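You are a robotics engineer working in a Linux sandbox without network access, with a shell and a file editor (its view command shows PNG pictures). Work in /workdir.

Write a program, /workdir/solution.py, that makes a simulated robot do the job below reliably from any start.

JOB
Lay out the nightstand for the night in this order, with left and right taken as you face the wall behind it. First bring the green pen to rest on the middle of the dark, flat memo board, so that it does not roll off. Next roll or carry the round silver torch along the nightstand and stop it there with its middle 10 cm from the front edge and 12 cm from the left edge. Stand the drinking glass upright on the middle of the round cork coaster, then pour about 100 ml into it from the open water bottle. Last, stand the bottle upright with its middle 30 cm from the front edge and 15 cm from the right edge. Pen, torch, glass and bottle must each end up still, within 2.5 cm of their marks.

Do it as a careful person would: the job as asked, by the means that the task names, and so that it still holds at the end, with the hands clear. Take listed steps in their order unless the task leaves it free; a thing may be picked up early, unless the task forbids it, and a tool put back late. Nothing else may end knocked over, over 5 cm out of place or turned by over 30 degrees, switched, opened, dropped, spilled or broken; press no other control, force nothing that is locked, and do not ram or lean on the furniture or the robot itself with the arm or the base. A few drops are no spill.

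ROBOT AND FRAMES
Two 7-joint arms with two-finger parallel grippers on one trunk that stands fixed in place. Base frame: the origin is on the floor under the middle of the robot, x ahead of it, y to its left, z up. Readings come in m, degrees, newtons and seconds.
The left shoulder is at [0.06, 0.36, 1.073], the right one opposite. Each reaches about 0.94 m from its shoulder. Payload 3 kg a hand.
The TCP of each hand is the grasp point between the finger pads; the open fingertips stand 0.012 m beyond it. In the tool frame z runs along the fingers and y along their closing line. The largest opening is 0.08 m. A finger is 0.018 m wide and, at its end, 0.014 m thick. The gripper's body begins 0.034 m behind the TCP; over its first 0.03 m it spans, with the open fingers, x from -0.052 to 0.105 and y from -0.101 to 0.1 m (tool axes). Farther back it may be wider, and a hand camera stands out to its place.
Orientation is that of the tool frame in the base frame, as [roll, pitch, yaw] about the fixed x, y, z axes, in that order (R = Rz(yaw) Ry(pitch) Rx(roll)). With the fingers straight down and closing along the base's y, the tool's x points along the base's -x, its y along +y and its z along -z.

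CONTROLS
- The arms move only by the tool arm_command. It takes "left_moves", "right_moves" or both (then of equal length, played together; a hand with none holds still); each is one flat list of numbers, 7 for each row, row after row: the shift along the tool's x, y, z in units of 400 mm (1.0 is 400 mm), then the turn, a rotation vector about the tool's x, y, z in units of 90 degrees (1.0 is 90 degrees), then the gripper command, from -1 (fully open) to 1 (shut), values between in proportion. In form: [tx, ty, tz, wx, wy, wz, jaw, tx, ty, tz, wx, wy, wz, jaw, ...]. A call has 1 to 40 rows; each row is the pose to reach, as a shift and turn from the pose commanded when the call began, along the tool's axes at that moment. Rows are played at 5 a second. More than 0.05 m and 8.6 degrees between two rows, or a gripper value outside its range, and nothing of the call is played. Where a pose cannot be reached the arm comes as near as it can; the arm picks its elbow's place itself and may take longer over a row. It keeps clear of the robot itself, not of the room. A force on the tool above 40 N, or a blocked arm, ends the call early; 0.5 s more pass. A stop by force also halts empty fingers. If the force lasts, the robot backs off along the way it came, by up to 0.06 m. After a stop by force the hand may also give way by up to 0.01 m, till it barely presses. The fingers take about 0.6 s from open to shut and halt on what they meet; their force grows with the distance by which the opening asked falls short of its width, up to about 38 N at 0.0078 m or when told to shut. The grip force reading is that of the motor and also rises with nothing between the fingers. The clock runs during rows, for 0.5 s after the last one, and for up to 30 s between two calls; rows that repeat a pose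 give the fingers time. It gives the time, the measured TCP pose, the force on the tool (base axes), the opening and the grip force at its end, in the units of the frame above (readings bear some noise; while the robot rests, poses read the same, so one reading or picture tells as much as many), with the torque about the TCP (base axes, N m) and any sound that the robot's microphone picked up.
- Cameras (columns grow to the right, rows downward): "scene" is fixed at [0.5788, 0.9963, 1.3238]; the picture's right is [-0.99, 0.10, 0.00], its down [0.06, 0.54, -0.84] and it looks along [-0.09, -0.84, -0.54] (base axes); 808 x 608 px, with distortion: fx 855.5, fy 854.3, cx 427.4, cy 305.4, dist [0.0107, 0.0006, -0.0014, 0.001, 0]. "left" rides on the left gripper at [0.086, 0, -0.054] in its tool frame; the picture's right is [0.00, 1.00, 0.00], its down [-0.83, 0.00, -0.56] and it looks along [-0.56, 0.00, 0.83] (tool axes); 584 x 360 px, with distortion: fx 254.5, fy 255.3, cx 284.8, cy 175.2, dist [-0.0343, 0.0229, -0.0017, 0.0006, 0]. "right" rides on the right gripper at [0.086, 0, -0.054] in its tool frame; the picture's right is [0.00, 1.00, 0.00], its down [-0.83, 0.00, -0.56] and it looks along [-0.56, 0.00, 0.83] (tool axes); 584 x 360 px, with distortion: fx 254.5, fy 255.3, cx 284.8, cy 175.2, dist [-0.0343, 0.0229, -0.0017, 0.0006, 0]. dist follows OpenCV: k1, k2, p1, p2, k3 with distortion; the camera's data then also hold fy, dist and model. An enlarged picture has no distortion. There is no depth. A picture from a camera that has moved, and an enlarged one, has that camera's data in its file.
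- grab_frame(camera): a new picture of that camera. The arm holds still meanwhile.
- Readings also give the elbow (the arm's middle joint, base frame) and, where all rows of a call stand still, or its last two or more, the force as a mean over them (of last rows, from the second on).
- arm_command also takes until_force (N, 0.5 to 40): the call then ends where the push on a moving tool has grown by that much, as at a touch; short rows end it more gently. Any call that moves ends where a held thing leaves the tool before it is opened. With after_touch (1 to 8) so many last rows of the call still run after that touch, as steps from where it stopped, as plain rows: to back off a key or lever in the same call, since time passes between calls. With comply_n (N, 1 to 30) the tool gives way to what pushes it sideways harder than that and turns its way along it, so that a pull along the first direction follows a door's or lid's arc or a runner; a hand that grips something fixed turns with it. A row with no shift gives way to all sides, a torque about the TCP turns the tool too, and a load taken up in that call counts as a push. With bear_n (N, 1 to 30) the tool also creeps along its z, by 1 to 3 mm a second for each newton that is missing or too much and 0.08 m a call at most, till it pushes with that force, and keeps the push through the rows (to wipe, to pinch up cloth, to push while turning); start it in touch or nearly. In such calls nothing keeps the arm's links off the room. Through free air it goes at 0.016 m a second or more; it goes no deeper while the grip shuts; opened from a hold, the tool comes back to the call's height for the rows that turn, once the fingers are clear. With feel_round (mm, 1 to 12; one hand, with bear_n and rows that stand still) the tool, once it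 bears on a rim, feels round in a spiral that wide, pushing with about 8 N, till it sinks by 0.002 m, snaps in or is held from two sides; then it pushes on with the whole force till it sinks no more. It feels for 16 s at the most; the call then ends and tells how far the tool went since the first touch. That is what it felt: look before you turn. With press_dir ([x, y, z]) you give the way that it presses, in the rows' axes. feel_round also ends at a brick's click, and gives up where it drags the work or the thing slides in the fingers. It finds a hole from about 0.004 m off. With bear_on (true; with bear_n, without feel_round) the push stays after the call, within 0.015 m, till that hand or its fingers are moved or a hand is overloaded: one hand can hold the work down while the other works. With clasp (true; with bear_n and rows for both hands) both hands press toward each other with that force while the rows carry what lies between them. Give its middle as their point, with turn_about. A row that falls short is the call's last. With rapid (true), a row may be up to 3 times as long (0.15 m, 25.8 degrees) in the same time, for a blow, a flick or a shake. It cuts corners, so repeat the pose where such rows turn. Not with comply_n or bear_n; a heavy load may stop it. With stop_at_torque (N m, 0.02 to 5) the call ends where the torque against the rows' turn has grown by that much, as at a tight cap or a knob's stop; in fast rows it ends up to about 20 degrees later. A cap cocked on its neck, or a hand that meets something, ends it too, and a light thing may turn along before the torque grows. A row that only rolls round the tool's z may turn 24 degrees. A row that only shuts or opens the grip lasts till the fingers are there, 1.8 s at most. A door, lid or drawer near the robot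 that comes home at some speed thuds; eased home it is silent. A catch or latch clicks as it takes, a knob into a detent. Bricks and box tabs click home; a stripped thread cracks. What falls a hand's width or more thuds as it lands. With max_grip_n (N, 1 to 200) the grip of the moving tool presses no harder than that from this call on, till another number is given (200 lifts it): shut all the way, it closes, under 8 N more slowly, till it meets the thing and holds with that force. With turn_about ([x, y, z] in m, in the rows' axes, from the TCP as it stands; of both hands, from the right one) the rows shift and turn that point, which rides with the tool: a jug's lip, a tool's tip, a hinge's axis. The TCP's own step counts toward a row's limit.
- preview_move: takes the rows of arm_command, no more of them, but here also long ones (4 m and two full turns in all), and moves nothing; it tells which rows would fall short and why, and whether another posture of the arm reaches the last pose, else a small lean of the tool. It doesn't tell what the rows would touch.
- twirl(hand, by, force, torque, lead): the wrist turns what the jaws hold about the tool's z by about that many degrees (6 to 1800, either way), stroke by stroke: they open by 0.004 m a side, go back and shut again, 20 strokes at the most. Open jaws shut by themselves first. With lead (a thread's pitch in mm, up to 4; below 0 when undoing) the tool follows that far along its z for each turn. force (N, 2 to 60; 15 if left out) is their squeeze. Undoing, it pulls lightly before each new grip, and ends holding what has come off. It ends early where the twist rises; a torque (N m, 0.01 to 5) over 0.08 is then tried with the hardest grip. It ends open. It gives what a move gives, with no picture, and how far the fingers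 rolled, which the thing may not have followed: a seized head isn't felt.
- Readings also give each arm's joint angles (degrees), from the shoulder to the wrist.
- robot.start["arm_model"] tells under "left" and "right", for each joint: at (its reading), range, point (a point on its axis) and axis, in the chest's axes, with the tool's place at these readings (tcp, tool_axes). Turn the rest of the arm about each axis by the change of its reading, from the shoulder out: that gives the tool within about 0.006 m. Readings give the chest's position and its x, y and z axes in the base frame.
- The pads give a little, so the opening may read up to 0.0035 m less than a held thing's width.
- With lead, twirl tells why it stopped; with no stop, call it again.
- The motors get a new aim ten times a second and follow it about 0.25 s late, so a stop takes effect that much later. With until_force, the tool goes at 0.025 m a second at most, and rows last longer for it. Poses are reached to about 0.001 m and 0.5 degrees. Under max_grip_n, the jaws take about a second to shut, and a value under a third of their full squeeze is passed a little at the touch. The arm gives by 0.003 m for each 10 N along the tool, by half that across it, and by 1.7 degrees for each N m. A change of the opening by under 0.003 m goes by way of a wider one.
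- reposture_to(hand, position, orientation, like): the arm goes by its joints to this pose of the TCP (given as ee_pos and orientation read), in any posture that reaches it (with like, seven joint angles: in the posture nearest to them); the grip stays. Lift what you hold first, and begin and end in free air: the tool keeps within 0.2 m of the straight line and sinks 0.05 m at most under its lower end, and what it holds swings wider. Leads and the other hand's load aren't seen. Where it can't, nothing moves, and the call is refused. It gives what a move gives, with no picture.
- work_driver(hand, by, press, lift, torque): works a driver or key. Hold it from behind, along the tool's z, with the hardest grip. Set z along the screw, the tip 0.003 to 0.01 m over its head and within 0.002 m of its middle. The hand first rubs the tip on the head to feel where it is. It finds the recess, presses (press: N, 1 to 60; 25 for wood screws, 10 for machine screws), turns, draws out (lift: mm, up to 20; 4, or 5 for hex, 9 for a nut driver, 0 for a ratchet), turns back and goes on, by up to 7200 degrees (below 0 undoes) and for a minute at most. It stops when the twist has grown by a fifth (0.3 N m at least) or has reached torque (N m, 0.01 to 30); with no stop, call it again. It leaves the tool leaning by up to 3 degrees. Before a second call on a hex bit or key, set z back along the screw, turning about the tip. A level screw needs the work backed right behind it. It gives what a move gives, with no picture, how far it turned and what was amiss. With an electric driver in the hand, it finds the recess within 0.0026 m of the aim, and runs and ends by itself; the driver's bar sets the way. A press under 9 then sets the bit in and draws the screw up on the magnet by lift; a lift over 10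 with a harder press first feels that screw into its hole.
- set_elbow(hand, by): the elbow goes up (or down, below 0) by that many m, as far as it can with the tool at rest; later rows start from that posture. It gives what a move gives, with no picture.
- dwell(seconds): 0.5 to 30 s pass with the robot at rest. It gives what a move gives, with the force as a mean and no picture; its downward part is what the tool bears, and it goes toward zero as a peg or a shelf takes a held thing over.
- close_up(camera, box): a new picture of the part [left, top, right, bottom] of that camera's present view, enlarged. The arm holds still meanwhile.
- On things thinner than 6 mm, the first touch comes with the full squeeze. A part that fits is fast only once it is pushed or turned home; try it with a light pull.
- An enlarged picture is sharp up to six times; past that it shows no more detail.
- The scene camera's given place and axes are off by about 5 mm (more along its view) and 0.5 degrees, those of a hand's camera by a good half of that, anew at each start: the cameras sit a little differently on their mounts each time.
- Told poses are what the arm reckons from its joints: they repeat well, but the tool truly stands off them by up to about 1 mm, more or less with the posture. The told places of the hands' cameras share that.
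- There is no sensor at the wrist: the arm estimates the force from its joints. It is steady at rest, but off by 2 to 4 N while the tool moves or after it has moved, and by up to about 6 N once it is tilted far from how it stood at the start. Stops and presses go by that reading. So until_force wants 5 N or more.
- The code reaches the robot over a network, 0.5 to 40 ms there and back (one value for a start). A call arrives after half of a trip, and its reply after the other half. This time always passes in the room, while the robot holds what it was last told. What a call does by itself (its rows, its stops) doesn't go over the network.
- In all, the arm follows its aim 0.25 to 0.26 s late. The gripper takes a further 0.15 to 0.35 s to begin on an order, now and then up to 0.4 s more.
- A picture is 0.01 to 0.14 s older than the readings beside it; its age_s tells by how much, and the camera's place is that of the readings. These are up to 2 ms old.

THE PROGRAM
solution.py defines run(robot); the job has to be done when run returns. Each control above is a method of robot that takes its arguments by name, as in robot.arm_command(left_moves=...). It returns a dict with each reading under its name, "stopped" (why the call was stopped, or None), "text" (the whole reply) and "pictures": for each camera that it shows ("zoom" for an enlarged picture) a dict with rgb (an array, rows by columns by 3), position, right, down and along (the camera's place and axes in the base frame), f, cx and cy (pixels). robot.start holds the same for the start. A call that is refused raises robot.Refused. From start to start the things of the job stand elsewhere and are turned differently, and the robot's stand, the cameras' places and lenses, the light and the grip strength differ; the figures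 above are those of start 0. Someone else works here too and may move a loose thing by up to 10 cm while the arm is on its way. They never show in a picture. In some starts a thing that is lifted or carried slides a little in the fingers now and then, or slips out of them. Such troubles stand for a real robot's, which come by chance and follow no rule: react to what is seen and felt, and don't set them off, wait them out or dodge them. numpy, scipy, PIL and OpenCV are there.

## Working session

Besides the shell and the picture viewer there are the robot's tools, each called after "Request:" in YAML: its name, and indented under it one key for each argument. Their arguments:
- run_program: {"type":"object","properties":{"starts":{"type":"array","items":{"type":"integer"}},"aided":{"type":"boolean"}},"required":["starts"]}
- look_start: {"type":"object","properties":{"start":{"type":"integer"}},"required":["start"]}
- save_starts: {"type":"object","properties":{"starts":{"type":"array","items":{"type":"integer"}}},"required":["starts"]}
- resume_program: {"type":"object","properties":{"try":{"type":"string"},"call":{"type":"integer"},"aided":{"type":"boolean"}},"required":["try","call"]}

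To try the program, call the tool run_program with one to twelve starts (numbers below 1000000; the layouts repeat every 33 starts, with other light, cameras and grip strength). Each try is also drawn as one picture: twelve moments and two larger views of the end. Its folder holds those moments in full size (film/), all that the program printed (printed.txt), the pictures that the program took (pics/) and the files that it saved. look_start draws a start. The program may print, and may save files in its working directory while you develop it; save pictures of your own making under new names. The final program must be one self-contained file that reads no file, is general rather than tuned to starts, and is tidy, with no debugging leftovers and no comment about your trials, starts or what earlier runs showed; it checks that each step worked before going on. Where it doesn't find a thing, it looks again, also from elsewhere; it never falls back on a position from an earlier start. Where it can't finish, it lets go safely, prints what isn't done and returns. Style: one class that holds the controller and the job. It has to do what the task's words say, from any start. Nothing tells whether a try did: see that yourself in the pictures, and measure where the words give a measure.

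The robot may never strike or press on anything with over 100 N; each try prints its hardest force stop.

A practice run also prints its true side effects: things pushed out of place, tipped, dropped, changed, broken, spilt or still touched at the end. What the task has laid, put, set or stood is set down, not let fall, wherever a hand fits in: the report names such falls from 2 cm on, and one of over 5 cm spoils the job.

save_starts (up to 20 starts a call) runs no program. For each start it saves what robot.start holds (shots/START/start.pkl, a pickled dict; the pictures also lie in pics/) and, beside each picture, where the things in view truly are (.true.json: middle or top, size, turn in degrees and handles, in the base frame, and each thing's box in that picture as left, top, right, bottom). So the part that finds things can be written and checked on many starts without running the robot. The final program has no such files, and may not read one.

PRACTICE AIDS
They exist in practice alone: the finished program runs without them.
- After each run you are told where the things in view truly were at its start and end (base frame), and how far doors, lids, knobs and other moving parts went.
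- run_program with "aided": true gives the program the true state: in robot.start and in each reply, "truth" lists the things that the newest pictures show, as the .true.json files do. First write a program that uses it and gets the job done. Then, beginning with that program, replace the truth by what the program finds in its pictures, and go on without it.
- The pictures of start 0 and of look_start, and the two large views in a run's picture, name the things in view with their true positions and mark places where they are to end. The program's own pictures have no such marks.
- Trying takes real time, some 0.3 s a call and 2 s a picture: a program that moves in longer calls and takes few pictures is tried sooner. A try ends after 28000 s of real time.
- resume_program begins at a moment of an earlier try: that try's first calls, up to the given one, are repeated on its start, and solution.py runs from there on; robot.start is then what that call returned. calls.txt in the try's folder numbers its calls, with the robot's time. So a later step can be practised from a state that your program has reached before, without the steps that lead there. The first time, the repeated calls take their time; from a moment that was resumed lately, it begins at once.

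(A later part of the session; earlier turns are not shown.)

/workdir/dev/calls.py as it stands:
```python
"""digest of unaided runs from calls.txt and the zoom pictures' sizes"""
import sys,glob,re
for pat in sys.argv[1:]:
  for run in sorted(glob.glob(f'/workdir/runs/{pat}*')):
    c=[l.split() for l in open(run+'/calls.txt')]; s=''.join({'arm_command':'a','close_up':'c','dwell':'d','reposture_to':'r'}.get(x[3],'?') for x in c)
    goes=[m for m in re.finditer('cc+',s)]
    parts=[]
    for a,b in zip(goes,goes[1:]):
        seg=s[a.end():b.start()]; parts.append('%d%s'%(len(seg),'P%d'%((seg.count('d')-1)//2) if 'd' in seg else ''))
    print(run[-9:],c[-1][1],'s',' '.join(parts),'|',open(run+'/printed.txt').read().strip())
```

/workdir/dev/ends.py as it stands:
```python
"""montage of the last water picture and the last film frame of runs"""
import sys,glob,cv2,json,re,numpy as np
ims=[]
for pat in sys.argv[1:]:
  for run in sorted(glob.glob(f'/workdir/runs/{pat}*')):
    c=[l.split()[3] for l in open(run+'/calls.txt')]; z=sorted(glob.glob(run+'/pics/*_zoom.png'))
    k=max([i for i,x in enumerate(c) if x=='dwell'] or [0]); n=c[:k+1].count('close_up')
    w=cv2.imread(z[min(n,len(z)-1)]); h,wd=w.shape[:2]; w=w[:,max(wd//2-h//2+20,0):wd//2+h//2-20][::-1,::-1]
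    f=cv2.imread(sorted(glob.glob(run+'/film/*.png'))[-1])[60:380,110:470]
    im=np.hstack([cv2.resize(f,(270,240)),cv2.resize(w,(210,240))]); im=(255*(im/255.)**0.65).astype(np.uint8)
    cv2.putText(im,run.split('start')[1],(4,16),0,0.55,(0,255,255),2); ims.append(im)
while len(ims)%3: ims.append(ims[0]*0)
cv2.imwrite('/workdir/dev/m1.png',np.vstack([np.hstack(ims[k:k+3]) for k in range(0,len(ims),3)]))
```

View /workdir/dev/m2.png

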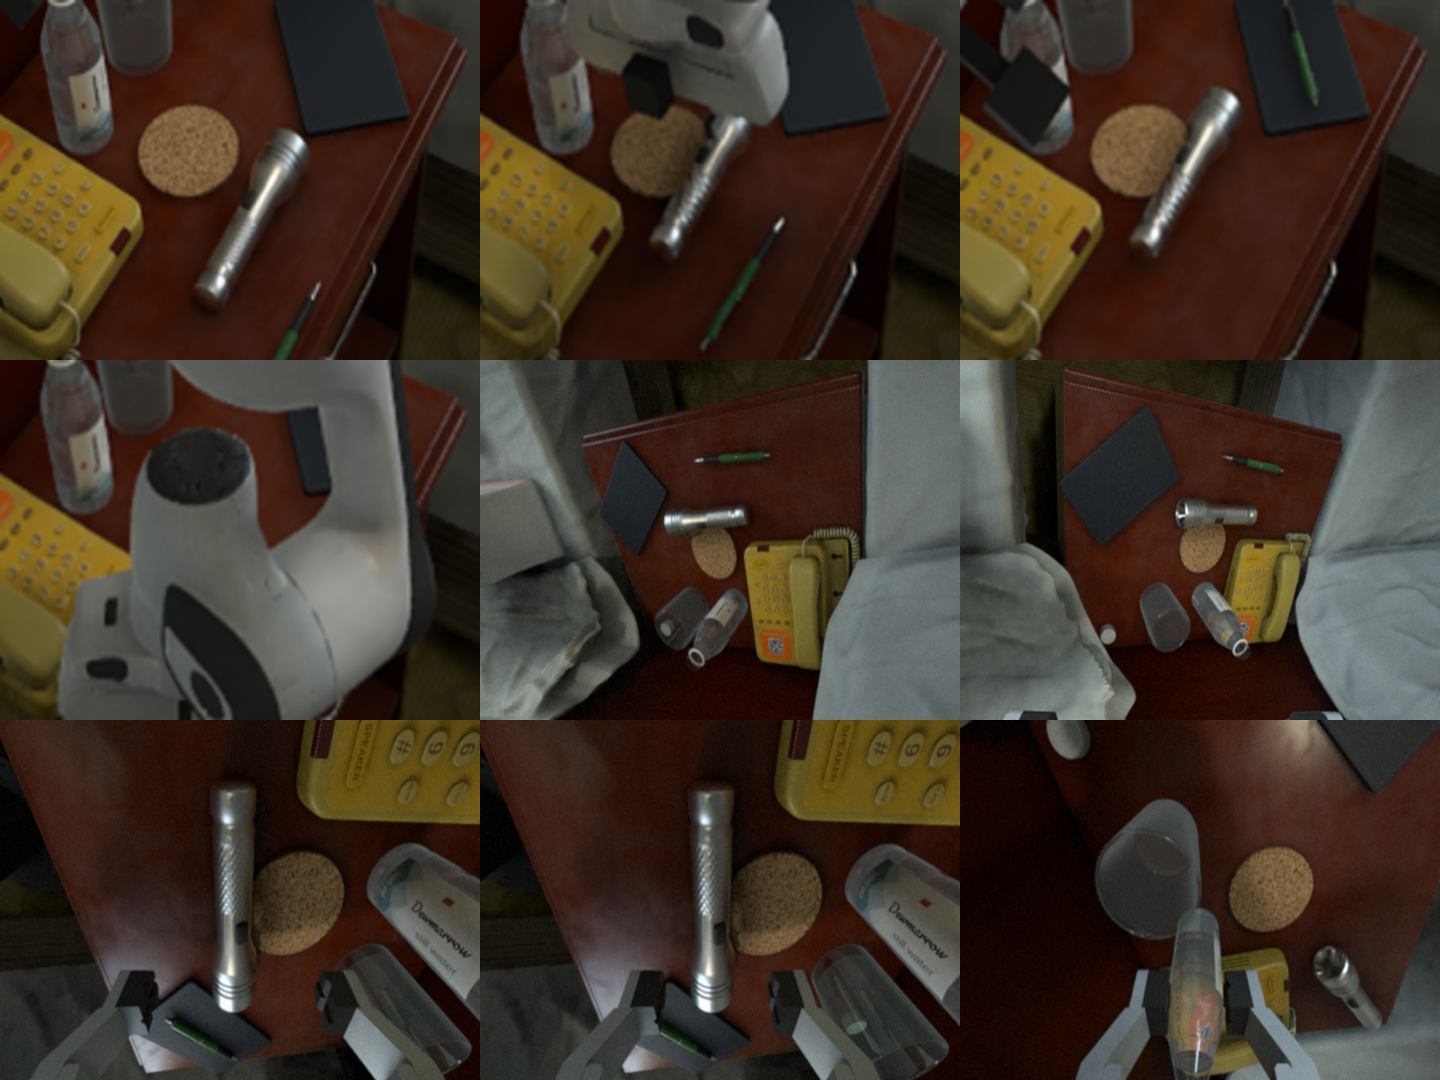

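Request:
run_program:
  starts: [50061,50064,50067,50070,50073,50076,50079,50082,50085,50088,50091]

```text
start 50061: the program ran to its end; ended at 245 s after 160 calls; force stops 0; side effects: none; picture: runs/047_start50061/film.png
truly, at the start (base frame, m): pen middle [0.456, 0.107, 0.555], turned -90.0 degrees; memo board middle [0.54, -0.2, 0.554], turned 0.0 degrees; torch middle [0.427, -0.165, 0.572], turned -90.0 degrees; nightstand top top [0.59, -0.024, 0.55], turned -90.0 degrees; tumbler middle [0.686, -0.151, 0.596], turned -7.0 degrees; coaster middle [0.615, -0.025, 0.553], turned -6.0 degrees; water bottle middle [0.764, -0.051, 0.637], turned 161.0 degrees; do-not-disturb switch middle [0.792, 0.146, 0.823], turned to -3.5 degrees (shut -4.0, open 4.0); make-up-room switch middle [0.792, 0.112, 0.823], turned to -3.5 degrees (shut -4.0, open 4.0); left lamp switch middle [0.792, 0.06, 0.823], turned to -3.5 degrees (shut -4.0, open 4.0); right lamp switch middle [0.792, 0.026, 0.823], turned to -3.5 degrees (shut -4.0, open 4.0); master switch middle [0.792, -0.043, 0.823], turned to 3.5 degrees (shut -4.0, open 4.0); telephone handset middle [0.681, 0.161, 0.602], turned -90.0 degrees; front desk key middle [0.703, 0.116, 0.592], slid to -0.0 (shut 0.0, open 0.002); telephone key 1 middle [0.681, 0.114, 0.589], slid to -0.0 (shut 0.0, open 0.002); telephone key 4 middle [0.663, 0.114, 0.587], slid to -0.0 (shut 0.0, open 0.002)
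truly, at the end (base frame, m): pen middle [0.538, -0.198, 0.562], turned -105.0 degrees; memo board middle [0.54, -0.2, 0.554], turned 0.0 degrees; torch middle [0.489, 0.131, 0.572], turned -60.0 degrees; nightstand top top [0.59, -0.024, 0.55], turned -90.0 degrees; tumbler middle [0.614, -0.021, 0.602], turned -20.0 degrees; coaster middle [0.615, -0.025, 0.553], turned -6.0 degrees; water bottle middle [0.688, -0.148, 0.637], turned 116.0 degrees; do-not-disturb switch middle [0.792, 0.146, 0.823], turned to -3.5 degrees (shut -4.0, open 4.0); make-up-room switch middle [0.792, 0.112, 0.823], turned to -3.5 degrees (shut -4.0, open 4.0); left lamp switch middle [0.792, 0.06, 0.823], turned to -3.5 degrees (shut -4.0, open 4.0); tote bag middle [0.485, -0.638, 0.724]; right lamp switch middle [0.792, 0.026, 0.823], turned to -3.5 degrees (shut -4.0, open 4.0); master switch middle [0.792, -0.043, 0.823], turned to 3.5 degrees (shut -4.0, open 4.0); left pillow middle [0.684, 0.558, 0.721]
truly, parts that move: do-not-disturb switch turns from -4 (shut) to 4 (open) degrees: -3.5 at the start, -3.5 to -3.5 on the way, -3.5 at the end; make-up-room switch turns from -4 (shut) to 4 (open) degrees: -3.5 at the start, -3.5 to -3.5 on the way, -3.5 at the end; left lamp switch turns from -4 (shut) to 4 (open) degrees: -3.5 at the start, -3.5 to -3.5 on the way, -3.5 at the end; right lamp switch turns from -4 (shut) to 4 (open) degrees: -3.5 at the start, -3.5 to -3.5 on the way, -3.5 at the end; master switch turns from -4 (shut) to 4 (open) degrees: 3.5 at the start, 3.5 to 3.5 on the way, 3.5 at the end; front desk key slides from 0 (shut) to 2 (open) mm: -0 at the start, -0 to -0 on the way, -0 at the end; telephone key 1 slides from 0 (shut) to 2 (open) mm: -0 at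 the start, -0 to -0 on the way, -0 at the end; telephone key 4 slides from 0 (shut) to 2 (open) mm: -0 at the start, -0 to -0 on the way, -0 at the end
Done; the glass holds about 110 ml.

start 50064: the program ran to its end; ended at 295 s after 190 calls; force stops 0; side effects: none; picture: runs/047_start50064/film.png
truly, at the start (base frame, m): pen middle [0.596, 0.143, 0.555], turned -90.0 degrees; memo board middle [0.59, -0.15, 0.554], turned 0.0 degrees; torch middle [0.496, -0.095, 0.572], turned -90.0 degrees; nightstand top top [0.64, 0.026, 0.55], turned -90.0 degrees; tumbler middle [0.81, -0.056, 0.596], turned 11.0 degrees; coaster middle [0.64, 0.01, 0.553], turned -90.0 degrees; water bottle middle [0.759, 0.051, 0.637], turned -102.0 degrees; make-up-room switch middle [0.842, 0.162, 0.823], turned to -3.5 degrees (shut -4.0, open 4.0); do-not-disturb switch middle [0.842, 0.196, 0.823], turned to -3.5 degrees (shut -4.0, open 4.0); left lamp switch middle [0.842, 0.11, 0.823], turned to -3.5 degrees (shut -4.0, open 4.0); right lamp switch middle [0.842, 0.076, 0.823], turned to -3.5 degrees (shut -4.0, open 4.0); master switch middle [0.842, 0.007, 0.823], turned to 3.5 degrees (shut -4.0, open 4.0); tote bag middle [0.535, -0.588, 0.724]; telephone redial key middle [0.656, 0.161, 0.581], slid to -0.0 (shut 0.0, open 0.002); telephone speaker key middle [0.656, 0.124, 0.581], slid to -0.0 (shut 0.0, open 0.002); telephone key star middle [0.678, 0.164, 0.583], slid to -0.0 (shut 0.0, open 0.002)
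truly, at the end (base frame, m): pen middle [0.592, -0.15, 0.562], turned -121.0 degrees; memo board middle [0.591, -0.15, 0.554], turned -1.0 degrees; torch middle [0.542, 0.183, 0.571], turned -64.0 degrees; nightstand top top [0.64, 0.026, 0.55], turned -90.0 degrees; tumbler middle [0.642, 0.009, 0.602], turned 24.0 degrees; coaster middle [0.64, 0.01, 0.553], turned -90.0 degrees; water bottle middle [0.744, -0.101, 0.637], turned -94.0 degrees; do-not-disturb switch middle [0.842, 0.196, 0.823], turned to -3.5 degrees (shut -4.0, open 4.0); make-up-room switch middle [0.842, 0.162, 0.823], turned to -3.5 degrees (shut -4.0, open 4.0); left lamp switch middle [0.842, 0.11, 0.823], turned to -3.5 degrees (shut -4.0, open 4.0); tote bag middle [0.535, -0.588, 0.724]; right lamp switch middle [0.842, 0.076, 0.823], turned to -3.5 degrees (shut -4.0, open 4.0); master switch middle [0.842, 0.007, 0.823], turned to 3.5 degrees (shut -4.0, open 4.0); left pillow middle [0.734, 0.608, 0.721]
truly, parts that move: make-up-room switch turns from -4 (shut) to 4 (open) degrees: -3.5 at the start, -3.5 to -3.5 on the way, -3.5 at the end; do-not-disturb switch turns from -4 (shut) to 4 (open) degrees: -3.5 at the start, -3.5 to -3.5 on the way, -3.5 at the end; left lamp switch turns from -4 (shut) to 4 (open) degrees: -3.5 at the start, -3.5 to -3.5 on the way, -3.5 at the end; right lamp switch turns from -4 (shut) to 4 (open) degrees: -3.5 at the start, -3.5 to -3.5 on the way, -3.5 at the end; master switch turns from -4 (shut) to 4 (open) degrees: 3.5 at the start, 3.5 to 3.5 on the way, 3.5 at the end; telephone redial key slides from 0 (shut) to 2 (open) mm: -0 at the start, -0 to -0 on the way, -0 at the end; telephone speaker key slides from 0 (shut) to 2 (open) mm: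 -0 at the start, -0 to -0 on the way, -0 at the end; telephone key star slides from 0 (shut) to 2 (open) mm: -0 at the start, -0 to -0 on the way, -0 at the end
Done; the glass holds about 98 ml.

start 50067: the program ran to its end; ended at 243 s after 163 calls; force stops 0; side effects: none; picture: runs/047_start50067/film.png
truly, at the start (base frame, m): pen middle [0.529, 0.222, 0.555], turned -90.0 degrees; memo board middle [0.59, -0.15, 0.554], turned 0.0 degrees; torch middle [0.496, -0.026, 0.572], turned -90.0 degrees; nightstand top top [0.64, 0.027, 0.55], turned -90.0 degrees; tumbler middle [0.761, -0.053, 0.596], turned -119.0 degrees; coaster middle [0.64, 0.01, 0.553], turned -90.0 degrees; water bottle middle [0.759, 0.051, 0.637], turned -102.0 degrees; do-not-disturb switch middle [0.842, 0.196, 0.823], turned to -3.5 degrees (shut -4.0, open 4.0); make-up-room switch middle [0.842, 0.162, 0.823], turned to -3.5 degrees (shut -4.0, open 4.0); right lamp switch middle [0.842, 0.076, 0.823], turned to -3.5 degrees (shut -4.0, open 4.0); tote bag middle [0.536, -0.588, 0.724]; near pillow middle [0.763, -0.543, 0.695]; master switch middle [0.842, 0.007, 0.823], turned to 3.5 degrees (shut -4.0, open 4.0); telephone handset middle [0.731, 0.211, 0.602], turned -90.0 degrees; lid middle [0.81, -0.17, 0.557], turned -90.0 degrees; telephone key star middle [0.678, 0.164, 0.583], slid to -0.0 (shut 0.0, open 0.002)
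truly, at the end (base frame, m): pen middle [0.591, -0.149, 0.562], turned -90.0 degrees; memo board middle [0.59, -0.15, 0.554], turned 0.0 degrees; torch middle [0.54, 0.181, 0.572], turned -61.0 degrees; nightstand top top [0.64, 0.027, 0.55], turned -90.0 degrees; tumbler middle [0.64, 0.009, 0.602], turned -102.0 degrees; coaster middle [0.64, 0.01, 0.553], turned -90.0 degrees; water bottle middle [0.74, -0.1, 0.637], turned -102.0 degrees; do-not-disturb switch middle [0.842, 0.196, 0.823], turned to -3.5 degrees (shut -4.0, open 4.0); make-up-room switch middle [0.842, 0.162, 0.823], turned to -3.5 degrees (shut -4.0, open 4.0); left lamp switch middle [0.842, 0.11, 0.823], turned to -3.5 degrees (shut -4.0, open 4.0); right lamp switch middle [0.842, 0.076, 0.823], turned to -3.5 degrees (shut -4.0, open 4.0); tote bag middle [0.536, -0.588, 0.724]; master switch middle [0.842, 0.007, 0.823], turned to 3.5 degrees (shut -4.0, open 4.0); left pillow middle [0.734, 0.608, 0.721]
truly, parts that move: do-not-disturb switch turns from -4 (shut) to 4 (open) degrees: -3.5 at the start, -3.5 to -3.5 on the way, -3.5 at the end; make-up-room switch turns from -4 (shut) to 4 (open) degrees: -3.5 at the start, -3.5 to -3.5 on the way, -3.5 at the end; right lamp switch turns from -4 (shut) to 4 (open) degrees: -3.5 at the start, -3.5 to -3.5 on the way, -3.5 at the end; master switch turns from -4 (shut) to 4 (open) degrees: 3.5 at the start, 3.5 to 3.5 on the way, 3.5 at the end; telephone key star slides from 0 (shut) to 2 (open) mm: -0 at the start, -0 to -0 on the way, -0 at the end; left lamp switch turns from -4 (shut) to 4 (open) degrees: -3.5 at the start, -3.5 to -3.5 on the way, -3.5 at the end; telephone redial key slides from 0 (shut) to 2 (open) mm: -0 at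 the start, -0 to -0 on the way, -0 at the end; telephone speaker key slides from 0 (shut) to 2 (open) mm: -0 at the start, -0 to -0 on the way, -0 at the end
Done; the glass holds about 96 ml.

start 50070: the program ran to its end; ended at 297 s after 187 calls; force stops 0; side effects: none; picture: runs/047_start50070/film.png
truly, at the start (base frame, m): pen middle [0.516, 0.28, 0.555], turned -90.0 degrees; memo board middle [0.59, -0.1, 0.554], turned 0.0 degrees; torch middle [0.502, 0.1, 0.572], turned -90.0 degrees; nightstand top top [0.64, 0.076, 0.55], turned -90.0 degrees; tumbler middle [0.757, -0.021, 0.596], turned -58.0 degrees; coaster middle [0.64, 0.06, 0.553], turned -90.0 degrees; water bottle middle [0.787, 0.09, 0.637], turned 129.0 degrees; do-not-disturb switch middle [0.842, 0.246, 0.823], turned to -3.5 degrees (shut -4.0, open 4.0); make-up-room switch middle [0.842, 0.212, 0.823], turned to -3.5 degrees (shut -4.0, open 4.0); left lamp switch middle [0.842, 0.16, 0.823], turned to -3.5 degrees (shut -4.0, open 4.0); right lamp switch middle [0.842, 0.126, 0.823], turned to -3.5 degrees (shut -4.0, open 4.0); telephone handset middle [0.732, 0.261, 0.602], turned -90.0 degrees; master switch middle [0.842, 0.057, 0.823], turned to 3.5 degrees (shut -4.0, open 4.0); telephone key star middle [0.678, 0.214, 0.583], slid to -0.0 (shut 0.0, open 0.002); telephone redial key middle [0.656, 0.211, 0.581], slid to -0.0 (shut 0.0, open 0.002); telephone key 7 middle [0.696, 0.214, 0.585], slid to -0.0 (shut 0.0, open 0.002)
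truly, at the end (base frame, m): pen middle [0.59, -0.101, 0.562], turned -89.0 degrees; memo board middle [0.59, -0.1, 0.554], turned 0.0 degrees; torch middle [0.54, 0.231, 0.572], turned -61.0 degrees; nightstand top top [0.64, 0.076, 0.55], turned -90.0 degrees; tumbler middle [0.639, 0.065, 0.602], turned -73.0 degrees; coaster middle [0.64, 0.06, 0.553], turned -90.0 degrees; water bottle middle [0.741, -0.05, 0.637], turned 145.0 degrees; do-not-disturb switch middle [0.842, 0.246, 0.823], turned to -3.5 degrees (shut -4.0, open 4.0); make-up-room switch middle [0.842, 0.212, 0.823], turned to -3.5 degrees (shut -4.0, open 4.0); left lamp switch middle [0.842, 0.16, 0.823], turned to -3.5 degrees (shut -4.0, open 4.0); right lamp switch middle [0.842, 0.126, 0.823], turned to -3.5 degrees (shut -4.0, open 4.0); tote bag middle [0.535, -0.538, 0.724]; master switch middle [0.842, 0.057, 0.823], turned to 3.5 degrees (shut -4.0, open 4.0); left pillow middle [0.734, 0.658, 0.721]
truly, parts that move: do-not-disturb switch turns from -4 (shut) to 4 (open) degrees: -3.5 at the start, -3.5 to -3.5 on the way, -3.5 at the end; make-up-room switch turns from -4 (shut) to 4 (open) degrees: -3.5 at the start, -3.5 to -3.5 on the way, -3.5 at the end; left lamp switch turns from -4 (shut) to 4 (open) degrees: -3.5 at the start, -3.5 to -3.5 on the way, -3.5 at the end; right lamp switch turns from -4 (shut) to 4 (open) degrees: -3.5 at the start, -3.5 to -3.5 on the way, -3.5 at the end; master switch turns from -4 (shut) to 4 (open) degrees: 3.5 at the start, 3.5 to 3.5 on the way, 3.5 at the end; telephone key star slides from 0 (shut) to 2 (open) mm: -0 at the start, -0 to -0 on the way, -0 at the end; telephone redial key slides from 0 (shut) to 2 (open) mm: -0 at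 the start, -0 to -0 on the way, -0 at the end; telephone key 7 slides from 0 (shut) to 2 (open) mm: -0 at the start, -0 to -0 on the way, -0 at the end
Done; the glass holds about 100 ml.

start 50073: the program ran to its end; ended at 246 s after 173 calls; force stops 0; side effects: none; picture: runs/047_start50073/film.png
truly, at the start (base frame, m): pen middle [0.48, 0.027, 0.555], turned -90.0 degrees; memo board middle [0.595, -0.21, 0.554], turned 2.0 degrees; torch middle [0.487, -0.202, 0.572], turned -90.0 degrees; nightstand top top [0.64, -0.023, 0.55], turned -90.0 degrees; tumbler middle [0.73, -0.14, 0.596], turned -90.0 degrees; coaster middle [0.64, -0.04, 0.553], turned -90.0 degrees; water bottle middle [0.806, -0.043, 0.637], turned -49.0 degrees; do-not-disturb switch middle [0.842, 0.146, 0.823], turned to -3.5 degrees (shut -4.0, open 4.0); make-up-room switch middle [0.842, 0.112, 0.823], turned to -3.5 degrees (shut -4.0, open 4.0); telephone redial key middle [0.656, 0.111, 0.581], slid to -0.0 (shut 0.0, open 0.002); left lamp switch middle [0.842, 0.06, 0.823], turned to -3.5 degrees (shut -4.0, open 4.0); telephone key star middle [0.678, 0.114, 0.583], slid to -0.0 (shut 0.0, open 0.002); telephone speaker key middle [0.656, 0.074, 0.581], slid to -0.0 (shut 0.0, open 0.002); telephone key 0 middle [0.678, 0.096, 0.583], slid to -0.0 (shut 0.0, open 0.002); telephone handset middle [0.731, 0.161, 0.602], turned -90.0 degrees; telephone key 7 middle [0.696, 0.114, 0.585], slid to -0.0 (shut 0.0, open 0.002)
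truly, at the end (base frame, m): pen middle [0.595, -0.209, 0.562], turned -103.0 degrees; memo board middle [0.595, -0.21, 0.554], turned 2.0 degrees; torch middle [0.541, 0.132, 0.572], turned -61.0 degrees; nightstand top top [0.64, -0.023, 0.55], turned -90.0 degrees; tumbler middle [0.639, -0.039, 0.602], turned -72.0 degrees; coaster middle [0.64, -0.04, 0.553], turned -90.0 degrees; water bottle middle [0.74, -0.15, 0.637], turned -65.0 degrees; do-not-disturb switch middle [0.842, 0.146, 0.823], turned to -3.5 degrees (shut -4.0, open 4.0); make-up-room switch middle [0.842, 0.112, 0.823], turned to -3.5 degrees (shut -4.0, open 4.0); left lamp switch middle [0.842, 0.06, 0.823], turned to -3.5 degrees (shut -4.0, open 4.0); right lamp switch middle [0.842, 0.026, 0.823], turned to -3.5 degrees (shut -4.0, open 4.0); tote bag middle [0.536, -0.638, 0.724]; master switch middle [0.842, -0.043, 0.823], turned to 3.5 degrees (shut -4.0, open 4.0); left pillow middle [0.734, 0.558, 0.721]
truly, parts that move: do-not-disturb switch turns from -4 (shut) to 4 (open) degrees: -3.5 at the start, -3.5 to -3.5 on the way, -3.5 at the end; make-up-room switch turns from -4 (shut) to 4 (open) degrees: -3.5 at the start, -3.5 to -3.5 on the way, -3.5 at the end; telephone redial key slides from 0 (shut) to 2 (open) mm: -0 at the start, -0 to -0 on the way, -0 at the end; left lamp switch turns from -4 (shut) to 4 (open) degrees: -3.5 at the start, -3.5 to -3.5 on the way, -3.5 at the end; telephone key star slides from 0 (shut) to 2 (open) mm: -0 at the start, -0 to -0 on the way, -0 at the end; telephone speaker key slides from 0 (shut) to 2 (open) mm: -0 at the start, -0 to -0 on the way, -0 at the end; telephone key 0 slides from 0 (shut) to 2 (open) mm: -0 at the start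, -0 to -0 on the way, -0 at the end; telephone key 7 slides from 0 (shut) to 2 (open) mm: -0 at the start, -0 to -0 on the way, -0 at the end
Done; the glass holds about 98 ml.

start 50076: the program ran to its end; ended at 232 s after 164 calls; force stops 0; side effects: none; picture: runs/047_start50076/film.png
truly, at the start (base frame, m): pen middle [0.562, 0.006, 0.555], turned -90.0 degrees; memo board middle [0.533, -0.201, 0.554], turned 179.0 degrees; torch middle [0.499, 0.073, 0.572], turned -90.0 degrees; nightstand top top [0.64, -0.024, 0.55], turned -90.0 degrees; tumbler middle [0.712, -0.172, 0.596], turned 83.0 degrees; coaster middle [0.64, -0.04, 0.553], turned -90.0 degrees; water bottle middle [0.8, -0.058, 0.637], turned 57.0 degrees; do-not-disturb switch middle [0.842, 0.146, 0.823], turned to -3.5 degrees (shut -4.0, open 4.0); make-up-room switch middle [0.842, 0.112, 0.823], turned to -3.5 degrees (shut -4.0, open 4.0); left lamp switch middle [0.842, 0.06, 0.823], turned to -3.5 degrees (shut -4.0, open 4.0); right lamp switch middle [0.842, 0.026, 0.823], turned to -3.5 degrees (shut -4.0, open 4.0); master switch middle [0.842, -0.043, 0.823], turned to 3.5 degrees (shut -4.0, open 4.0); telephone handset middle [0.731, 0.161, 0.602], turned -90.0 degrees; telephone key 7 middle [0.696, 0.114, 0.585], slid to -0.0 (shut 0.0, open 0.002); telephone key 4 middle [0.713, 0.114, 0.587], slid to -0.0 (shut 0.0, open 0.002); telephone key star middle [0.678, 0.114, 0.583], slid to -0.0 (shut 0.0, open 0.002)
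truly, at the end (base frame, m): pen middle [0.53, -0.202, 0.562], turned -91.0 degrees; memo board middle [0.533, -0.201, 0.554], turned 179.0 degrees; torch middle [0.547, 0.131, 0.571], turned -65.0 degrees; nightstand top top [0.64, -0.024, 0.55], turned -90.0 degrees; tumbler middle [0.638, -0.04, 0.602], turned 100.0 degrees; coaster middle [0.64, -0.04, 0.553], turned -90.0 degrees; water bottle middle [0.739, -0.15, 0.637], turned 57.0 degrees; do-not-disturb switch middle [0.842, 0.146, 0.823], turned to -3.5 degrees (shut -4.0, open 4.0); make-up-room switch middle [0.842, 0.112, 0.823], turned to -3.5 degrees (shut -4.0, open 4.0); left lamp switch middle [0.842, 0.06, 0.823], turned to -3.5 degrees (shut -4.0, open 4.0); tote bag middle [0.535, -0.638, 0.724]; right lamp switch middle [0.842, 0.026, 0.823], turned to -3.5 degrees (shut -4.0, open 4.0); master switch middle [0.842, -0.043, 0.823], turned to 3.5 degrees (shut -4.0, open 4.0); left pillow middle [0.734, 0.558, 0.721]
truly, parts that move: do-not-disturb switch turns from -4 (shut) to 4 (open) degrees: -3.5 at the start, -3.5 to -3.5 on the way, -3.5 at the end; make-up-room switch turns from -4 (shut) to 4 (open) degrees: -3.5 at the start, -3.5 to -3.5 on the way, -3.5 at the end; left lamp switch turns from -4 (shut) to 4 (open) degrees: -3.5 at the start, -3.5 to -3.5 on the way, -3.5 at the end; right lamp switch turns from -4 (shut) to 4 (open) degrees: -3.5 at the start, -3.5 to -3.5 on the way, -3.5 at the end; master switch turns from -4 (shut) to 4 (open) degrees: 3.5 at the start, 3.5 to 3.5 on the way, 3.5 at the end; telephone key 7 slides from 0 (shut) to 2 (open) mm: -0 at the start, -0 to -0 on the way, -0 at the end; telephone key 4 slides from 0 (shut) to 2 (open) mm: -0 at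 the start, -0 to -0 on the way, -0 at the end; telephone key star slides from 0 (shut) to 2 (open) mm: -0 at the start, -0 to -0 on the way, -0 at the end
Done; the glass holds about 100 ml.

start 50079: the program ran to its end; ended at 310 s after 191 calls; force stops 0; side effects: none; picture: runs/047_start50079/film.png
truly, at the start (base frame, m): pen middle [0.461, 0.105, 0.555], turned -90.0 degrees; memo board middle [0.556, -0.104, 0.554], turned 124.0 degrees; torch middle [0.502, 0.092, 0.572], turned -90.0 degrees; nightstand top top [0.64, 0.076, 0.55], turned -90.0 degrees; tumbler middle [0.73, -0.04, 0.596], turned -90.0 degrees; coaster middle [0.699, 0.068, 0.553], turned 2.0 degrees; water bottle middle [0.816, 0.027, 0.637], turned 16.0 degrees; make-up-room switch middle [0.842, 0.212, 0.823], turned to -3.5 degrees (shut -4.0, open 4.0); left lamp switch middle [0.842, 0.16, 0.823], turned to -3.5 degrees (shut -4.0, open 4.0); do-not-disturb switch middle [0.842, 0.246, 0.823], turned to -3.5 degrees (shut -4.0, open 4.0); right lamp switch middle [0.842, 0.126, 0.823], turned to -3.5 degrees (shut -4.0, open 4.0); telephone redial key middle [0.656, 0.211, 0.581], slid to -0.0 (shut 0.0, open 0.002); telephone speaker key middle [0.656, 0.174, 0.581], slid to -0.0 (shut 0.0, open 0.002); telephone key 0 middle [0.678, 0.195, 0.583], slid to -0.0 (shut 0.0, open 0.002); telephone key hash middle [0.678, 0.177, 0.583], slid to -0.0 (shut 0.0, open 0.002); telephone key star middle [0.678, 0.214, 0.583], slid to -0.0 (shut 0.0, open 0.002)
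truly, at the end (base frame, m): pen middle [0.555, -0.103, 0.562], turned -146.0 degrees; memo board middle [0.556, -0.104, 0.554], turned 124.0 degrees; torch middle [0.536, 0.229, 0.572], turned -59.0 degrees; nightstand top top [0.64, 0.076, 0.55], turned -90.0 degrees; tumbler middle [0.698, 0.071, 0.602], turned -91.0 degrees; coaster middle [0.699, 0.067, 0.553], turned 2.0 degrees; water bottle middle [0.74, -0.05, 0.637], turned -21.0 degrees; do-not-disturb switch middle [0.842, 0.246, 0.823], turned to -3.5 degrees (shut -4.0, open 4.0); make-up-room switch middle [0.842, 0.212, 0.823], turned to -3.5 degrees (shut -4.0, open 4.0); left lamp switch middle [0.842, 0.16, 0.823], turned to -3.5 degrees (shut -4.0, open 4.0); tote bag middle [0.535, -0.538, 0.724]; right lamp switch middle [0.842, 0.126, 0.823], turned to -3.5 degrees (shut -4.0, open 4.0); master switch middle [0.842, 0.057, 0.823], turned to 3.5 degrees (shut -4.0, open 4.0); left pillow middle [0.734, 0.658, 0.721]
truly, parts that move: make-up-room switch turns from -4 (shut) to 4 (open) degrees: -3.5 at the start, -3.5 to -3.5 on the way, -3.5 at the end; left lamp switch turns from -4 (shut) to 4 (open) degrees: -3.5 at the start, -3.5 to -3.5 on the way, -3.5 at the end; do-not-disturb switch turns from -4 (shut) to 4 (open) degrees: -3.5 at the start, -3.5 to -3.5 on the way, -3.5 at the end; right lamp switch turns from -4 (shut) to 4 (open) degrees: -3.5 at the start, -3.5 to -3.5 on the way, -3.5 at the end; telephone redial key slides from 0 (shut) to 2 (open) mm: -0 at the start, -0 to -0 on the way, -0 at the end; telephone speaker key slides from 0 (shut) to 2 (open) mm: -0 at the start, -0 to -0 on the way, -0 at the end; telephone key 0 slides from 0 (shut) to 2 (open) mm: -0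 at the start, -0 to -0 on the way, -0 at the end; telephone key hash slides from 0 (shut) to 2 (open) mm: -0 at the start, -0 to -0 on the way, -0 at the end
Done; the glass holds about 105 ml.

start 50082: the program ran to its end; ended at 283 s after 179 calls; force stops 0; side effects: none; picture: runs/047_start50082/film.png
truly, at the start (base frame, m): pen middle [0.599, 0.23, 0.555], turned -90.0 degrees; memo board middle [0.59, -0.1, 0.554], turned 0.0 degrees; torch middle [0.485, 0.192, 0.572], turned -90.0 degrees; nightstand top top [0.64, 0.076, 0.55], turned -90.0 degrees; tumbler middle [0.73, -0.058, 0.596], turned 166.0 degrees; coaster middle [0.64, 0.06, 0.553], turned -90.0 degrees; water bottle middle [0.792, 0.06, 0.637], turned 44.0 degrees; do-not-disturb switch middle [0.842, 0.246, 0.823], turned to -3.5 degrees (shut -4.0, open 4.0); make-up-room switch middle [0.842, 0.212, 0.823], turned to -3.5 degrees (shut -4.0, open 4.0); left lamp switch middle [0.842, 0.16, 0.823], turned to -3.5 degrees (shut -4.0, open 4.0); right lamp switch middle [0.842, 0.126, 0.823], turned to -3.5 degrees (shut -4.0, open 4.0); master switch middle [0.842, 0.057, 0.823], turned to 3.5 degrees (shut -4.0, open 4.0); telephone handset middle [0.732, 0.261, 0.602], turned -90.0 degrees; telephone key star middle [0.678, 0.214, 0.583], slid to -0.0 (shut 0.0, open 0.002); telephone redial key middle [0.656, 0.211, 0.581], slid to -0.0 (shut 0.0, open 0.002); telephone key 7 middle [0.696, 0.214, 0.585], slid to -0.0 (shut 0.0, open 0.002)
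truly, at the end (base frame, m): pen middle [0.59, -0.101, 0.562], turned -105.0 degrees; memo board middle [0.591, -0.101, 0.554], turned 0.0 degrees; torch middle [0.538, 0.231, 0.572], turned -61.0 degrees; nightstand top top [0.64, 0.076, 0.55], turned -90.0 degrees; tumbler middle [0.639, 0.063, 0.602], turned 165.0 degrees; coaster middle [0.64, 0.06, 0.553], turned -90.0 degrees; water bottle middle [0.741, -0.05, 0.637], turned -12.0 degrees; do-not-disturb switch middle [0.842, 0.246, 0.823], turned to -3.5 degrees (shut -4.0, open 4.0); make-up-room switch middle [0.842, 0.212, 0.823], turned to -3.5 degrees (shut -4.0, open 4.0); left lamp switch middle [0.842, 0.16, 0.823], turned to -3.5 degrees (shut -4.0, open 4.0); tote bag middle [0.535, -0.538, 0.724]; right lamp switch middle [0.842, 0.126, 0.823], turned to -3.5 degrees (shut -4.0, open 4.0); master switch middle [0.842, 0.057, 0.823], turned to 3.5 degrees (shut -4.0, open 4.0); left pillow middle [0.734, 0.658, 0.721]
truly, parts that move: do-not-disturb switch turns from -4 (shut) to 4 (open) degrees: -3.5 at the start, -3.5 to -3.5 on the way, -3.5 at the end; make-up-room switch turns from -4 (shut) to 4 (open) degrees: -3.5 at the start, -3.5 to -3.5 on the way, -3.5 at the end; left lamp switch turns from -4 (shut) to 4 (open) degrees: -3.5 at the start, -3.5 to -3.5 on the way, -3.5 at the end; right lamp switch turns from -4 (shut) to 4 (open) degrees: -3.5 at the start, -3.5 to -3.5 on the way, -3.5 at the end; master switch turns from -4 (shut) to 4 (open) degrees: 3.5 at the start, 3.5 to 3.5 on the way, 3.5 at the end; telephone key star slides from 0 (shut) to 2 (open) mm: -0 at the start, -0 to -0 on the way, -0 at the end; telephone redial key slides from 0 (shut) to 2 (open) mm: -0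 at the start, -0 to -0 on the way, -0 at the end; telephone key 7 slides from 0 (shut) to 2 (open) mm: -0 at the start, -0 to -0 on the way, -0 at the end
Done; the glass holds about 100 ml.

start 50085: the program ran to its end; ended at 244 s after 163 calls; force stops 0; side effects: none; picture: runs/047_start50085/film.png
truly, at the start (base frame, m): pen middle [0.603, 0.145, 0.555], turned -90.0 degrees; memo board middle [0.59, -0.2, 0.554], turned 0.0 degrees; torch middle [0.471, -0.155, 0.572], turned -90.0 degrees; nightstand top top [0.64, -0.023, 0.55], turned -90.0 degrees; tumbler middle [0.75, -0.11, 0.596], turned 172.0 degrees; coaster middle [0.64, -0.04, 0.553], turned -90.0 degrees; water bottle middle [0.786, -0.006, 0.637], turned -95.0 degrees; do-not-disturb switch middle [0.842, 0.146, 0.823], turned to -3.5 degrees (shut -4.0, open 4.0); make-up-room switch middle [0.842, 0.112, 0.823], turned to -3.5 degrees (shut -4.0, open 4.0); left lamp switch middle [0.842, 0.06, 0.823], turned to -3.5 degrees (shut -4.0, open 4.0); right lamp switch middle [0.842, 0.026, 0.823], turned to -3.5 degrees (shut -4.0, open 4.0); master switch middle [0.842, -0.043, 0.823], turned to 3.5 degrees (shut -4.0, open 4.0); telephone handset middle [0.731, 0.161, 0.602], turned -90.0 degrees; left pillow middle [0.734, 0.558, 0.721]; telephone key 7 middle [0.696, 0.114, 0.585], slid to -0.0 (shut 0.0, open 0.002); telephone key 4 middle [0.713, 0.114, 0.587], slid to -0.0 (shut 0.0, open 0.002)
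truly, at the end (base frame, m): pen middle [0.587, -0.198, 0.562], turned -135.0 degrees; memo board middle [0.59, -0.2, 0.554], turned 0.0 degrees; torch middle [0.537, 0.132, 0.572], turned -61.0 degrees; nightstand top top [0.64, -0.023, 0.55], turned -90.0 degrees; tumbler middle [0.638, -0.04, 0.602], turned -169.0 degrees; coaster middle [0.64, -0.04, 0.553], turned -90.0 degrees; water bottle middle [0.74, -0.148, 0.637], turned -92.0 degrees; do-not-disturb switch middle [0.842, 0.146, 0.823], turned to -3.5 degrees (shut -4.0, open 4.0); make-up-room switch middle [0.842, 0.112, 0.823], turned to -3.5 degrees (shut -4.0, open 4.0); left lamp switch middle [0.842, 0.06, 0.823], turned to -3.5 degrees (shut -4.0, open 4.0); right lamp switch middle [0.842, 0.026, 0.823], turned to -3.5 degrees (shut -4.0, open 4.0); tote bag middle [0.536, -0.638, 0.724]; master switch middle [0.842, -0.043, 0.823], turned to 3.5 degrees (shut -4.0, open 4.0); left pillow middle [0.734, 0.558, 0.721]
truly, parts that move: do-not-disturb switch turns from -4 (shut) to 4 (open) degrees: -3.5 at the start, -3.5 to -3.5 on the way, -3.5 at the end; make-up-room switch turns from -4 (shut) to 4 (open) degrees: -3.5 at the start, -3.5 to -3.5 on the way, -3.5 at the end; left lamp switch turns from -4 (shut) to 4 (open) degrees: -3.5 at the start, -3.5 to -3.5 on the way, -3.5 at the end; right lamp switch turns from -4 (shut) to 4 (open) degrees: -3.5 at the start, -3.5 to -3.5 on the way, -3.5 at the end; master switch turns from -4 (shut) to 4 (open) degrees: 3.5 at the start, 3.5 to 3.5 on the way, 3.5 at the end; telephone key 7 slides from 0 (shut) to 2 (open) mm: -0 at the start, -0 to -0 on the way, -0 at the end; telephone key 4 slides from 0 (shut) to 2 (open) mm: -0 at the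 start, -0 to -0 on the way, -0 at the end; telephone redial key slides from 0 (shut) to 2 (open) mm: -0 at the start, -0 to -0 on the way, -0 at the end
Done; the glass holds about 95 ml.

start 50088: the program ran to its end; ended at 286 s after 181 calls; force stops 0; side effects: none; picture: runs/047_start50088/film.png
truly, at the start (base frame, m): pen middle [0.556, 0.186, 0.555], turned -90.0 degrees; memo board middle [0.59, -0.15, 0.554], turned 0.0 degrees; torch middle [0.491, -0.115, 0.572], turned -90.0 degrees; nightstand top top [0.64, 0.027, 0.55], turned -90.0 degrees; tumbler middle [0.805, -0.071, 0.596], turned -27.0 degrees; coaster middle [0.64, 0.01, 0.553], turned -90.0 degrees; water bottle middle [0.799, 0.037, 0.637], turned -50.0 degrees; do-not-disturb switch middle [0.842, 0.196, 0.823], turned to -3.5 degrees (shut -4.0, open 4.0); make-up-room switch middle [0.842, 0.162, 0.823], turned to -3.5 degrees (shut -4.0, open 4.0); left lamp switch middle [0.842, 0.11, 0.823], turned to -3.5 degrees (shut -4.0, open 4.0); right lamp switch middle [0.842, 0.076, 0.823], turned to -3.5 degrees (shut -4.0, open 4.0); telephone handset middle [0.731, 0.211, 0.602], turned -90.0 degrees; telephone redial key middle [0.656, 0.161, 0.581], slid to -0.0 (shut 0.0, open 0.002); telephone key star middle [0.678, 0.164, 0.583], slid to -0.0 (shut 0.0, open 0.002); telephone key 7 middle [0.696, 0.164, 0.585], slid to -0.0 (shut 0.0, open 0.002); master switch middle [0.842, 0.007, 0.823], turned to 3.5 degrees (shut -4.0, open 4.0)
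truly, at the end (base frame, m): pen middle [0.586, -0.15, 0.562], turned -75.0 degrees; memo board middle [0.59, -0.15, 0.554], turned 0.0 degrees; torch middle [0.538, 0.181, 0.572], turned -60.0 degrees; nightstand top top [0.64, 0.027, 0.55], turned -90.0 degrees; tumbler middle [0.64, 0.012, 0.602], turned -57.0 degrees; coaster middle [0.64, 0.01, 0.553], turned -90.0 degrees; water bottle middle [0.741, -0.099, 0.637], turned -21.0 degrees; do-not-disturb switch middle [0.842, 0.196, 0.823], turned to -3.5 degrees (shut -4.0, open 4.0); make-up-room switch middle [0.842, 0.162, 0.823], turned to -3.5 degrees (shut -4.0, open 4.0); left lamp switch middle [0.842, 0.11, 0.823], turned to -3.5 degrees (shut -4.0, open 4.0); tote bag middle [0.536, -0.588, 0.724]; right lamp switch middle [0.842, 0.076, 0.823], turned to -3.5 degrees (shut -4.0, open 4.0); master switch middle [0.842, 0.007, 0.823], turned to 3.5 degrees (shut -4.0, open 4.0); left pillow middle [0.734, 0.608, 0.721]
truly, parts that move: do-not-disturb switch turns from -4 (shut) to 4 (open) degrees: -3.5 at the start, -3.5 to -3.5 on the way, -3.5 at the end; make-up-room switch turns from -4 (shut) to 4 (open) degrees: -3.5 at the start, -3.5 to -3.5 on the way, -3.5 at the end; left lamp switch turns from -4 (shut) to 4 (open) degrees: -3.5 at the start, -3.5 to -3.5 on the way, -3.5 at the end; right lamp switch turns from -4 (shut) to 4 (open) degrees: -3.5 at the start, -3.5 to -3.5 on the way, -3.5 at the end; telephone redial key slides from 0 (shut) to 2 (open) mm: -0 at the start, -0 to -0 on the way, -0 at the end; telephone key star slides from 0 (shut) to 2 (open) mm: -0 at the start, -0 to -0 on the way, -0 at the end; telephone key 7 slides from 0 (shut) to 2 (open) mm: -0 at the start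, -0 to -0 on the way, -0 at the end; master switch turns from -4 (shut) to 4 (open) degrees: 3.5 at the start, 3.5 to 3.5 on the way, 3.5 at the end
Done; the glass holds about 100 ml.

start 50091: the program ran to its end; ended at 255 s after 173 calls; force stops 0; side effects: none; picture: runs/047_start50091/film.png
truly, at the start (base frame, m): pen middle [0.531, 0.143, 0.555], turned -90.0 degrees; memo board middle [0.59, -0.2, 0.554], turned 0.0 degrees; torch middle [0.47, -0.077, 0.572], turned -90.0 degrees; nightstand top top [0.64, -0.024, 0.55], turned -90.0 degrees; tumbler middle [0.73, -0.14, 0.596], turned -90.0 degrees; coaster middle [0.64, -0.04, 0.553], turned -90.0 degrees; water bottle middle [0.759, -0.038, 0.637], turned 94.0 degrees; do-not-disturb switch middle [0.842, 0.146, 0.823], turned to -3.5 degrees (shut -4.0, open 4.0); make-up-room switch middle [0.842, 0.112, 0.823], turned to -3.5 degrees (shut -4.0, open 4.0); left lamp switch middle [0.842, 0.06, 0.823], turned to -3.5 degrees (shut -4.0, open 4.0); right lamp switch middle [0.842, 0.026, 0.823], turned to -3.5 degrees (shut -4.0, open 4.0); master switch middle [0.842, -0.043, 0.823], turned to 3.5 degrees (shut -4.0, open 4.0); telephone handset middle [0.731, 0.161, 0.602], turned -90.0 degrees; telephone key star middle [0.678, 0.114, 0.583], slid to -0.0 (shut 0.0, open 0.002); telephone redial key middle [0.656, 0.111, 0.581], slid to -0.0 (shut 0.0, open 0.002); telephone key 7 middle [0.696, 0.114, 0.585], slid to -0.0 (shut 0.0, open 0.002)
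truly, at the end (base frame, m): pen middle [0.59, -0.2, 0.562], turned -90.0 degrees; memo board middle [0.59, -0.2, 0.554], turned 0.0 degrees; torch middle [0.54, 0.131, 0.572], turned -61.0 degrees; nightstand top top [0.64, -0.024, 0.55], turned -90.0 degrees; tumbler middle [0.639, -0.04, 0.602], turned -73.0 degrees; coaster middle [0.64, -0.04, 0.553], turned -90.0 degrees; water bottle middle [0.743, -0.15, 0.637], turned 113.0 degrees; do-not-disturb switch middle [0.842, 0.146, 0.823], turned to -3.5 degrees (shut -4.0, open 4.0); make-up-room switch middle [0.842, 0.112, 0.823], turned to -3.5 degrees (shut -4.0, open 4.0); left lamp switch middle [0.842, 0.06, 0.823], turned to -3.5 degrees (shut -4.0, open 4.0); right lamp switch middle [0.842, 0.026, 0.823], turned to -3.5 degrees (shut -4.0, open 4.0); tote bag middle [0.535, -0.638, 0.724]; master switch middle [0.842, -0.043, 0.823], turned to 3.5 degrees (shut -4.0, open 4.0); left pillow middle [0.734, 0.558, 0.721]
truly, parts that move: do-not-disturb switch turns from -4 (shut) to 4 (open) degrees: -3.5 at the start, -3.5 to -3.5 on the way, -3.5 at the end; make-up-room switch turns from -4 (shut) to 4 (open) degrees: -3.5 at the start, -3.5 to -3.5 on the way, -3.5 at the end; left lamp switch turns from -4 (shut) to 4 (open) degrees: -3.5 at the start, -3.5 to -3.5 on the way, -3.5 at the end; right lamp switch turns from -4 (shut) to 4 (open) degrees: -3.5 at the start, -3.5 to -3.5 on the way, -3.5 at the end; master switch turns from -4 (shut) to 4 (open) degrees: 3.5 at the start, 3.5 to 3.5 on the way, 3.5 at the end; telephone key star slides from 0 (shut) to 2 (open) mm: -0 at the start, -0 to -0 on the way, -0 at the end; telephone redial key slides from 0 (shut) to 2 (open) mm: -0 at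 the start, -0 to -0 on the way, -0 at the end; telephone key 7 slides from 0 (shut) to 2 (open) mm: -0 at the start, -0 to -0 on the way, -0 at the end
Done; the glass holds about 97 ml.
```

```bash
cd /workdir; python3 dev/ends.py 047; python3 dev/calls.py 047 | cut -c1-260
```

```text
tart50061 244.5 s 2 18 18 21 33 50P5 | Done; the glass holds about 110 ml.
tart50064 294.9 s 2 19 16 18 19 18 25 51P4 | Done; the glass holds about 98 ml.
tart50067 243.5 s 2 20 18 19 36 50P5 | Done; the glass holds about 96 ml.
tart50070 297.3 s 2 2 2 23 17 19 19 25 54P5 | Done; the glass holds about 100 ml.
tart50073 246.2 s 3 19 18 20 41 54P4 | Done; the glass holds about 98 ml.
tart50076 232.2 s 2 19 16 19 40 50P4 | Done; the glass holds about 100 ml.
tart50079 309.6 s 2 17 20 20 19 19 21 51P5 | Done; the glass holds about 105 ml.
tart50082 283.1 s 2 19 17 20 15 35 51P4 | Done; the glass holds about 100 ml.
tart50085 244.0 s 2 20 17 18 39 49P4 | Done; the glass holds about 95 ml.
tart50088 286.2 s 2 20 20 20 21 25 53P4 | Done; the glass holds about 100 ml.
tart50091 255.0 s 2 22 17 20 36 58P5 | Done; the glass holds about 97 ml.
```

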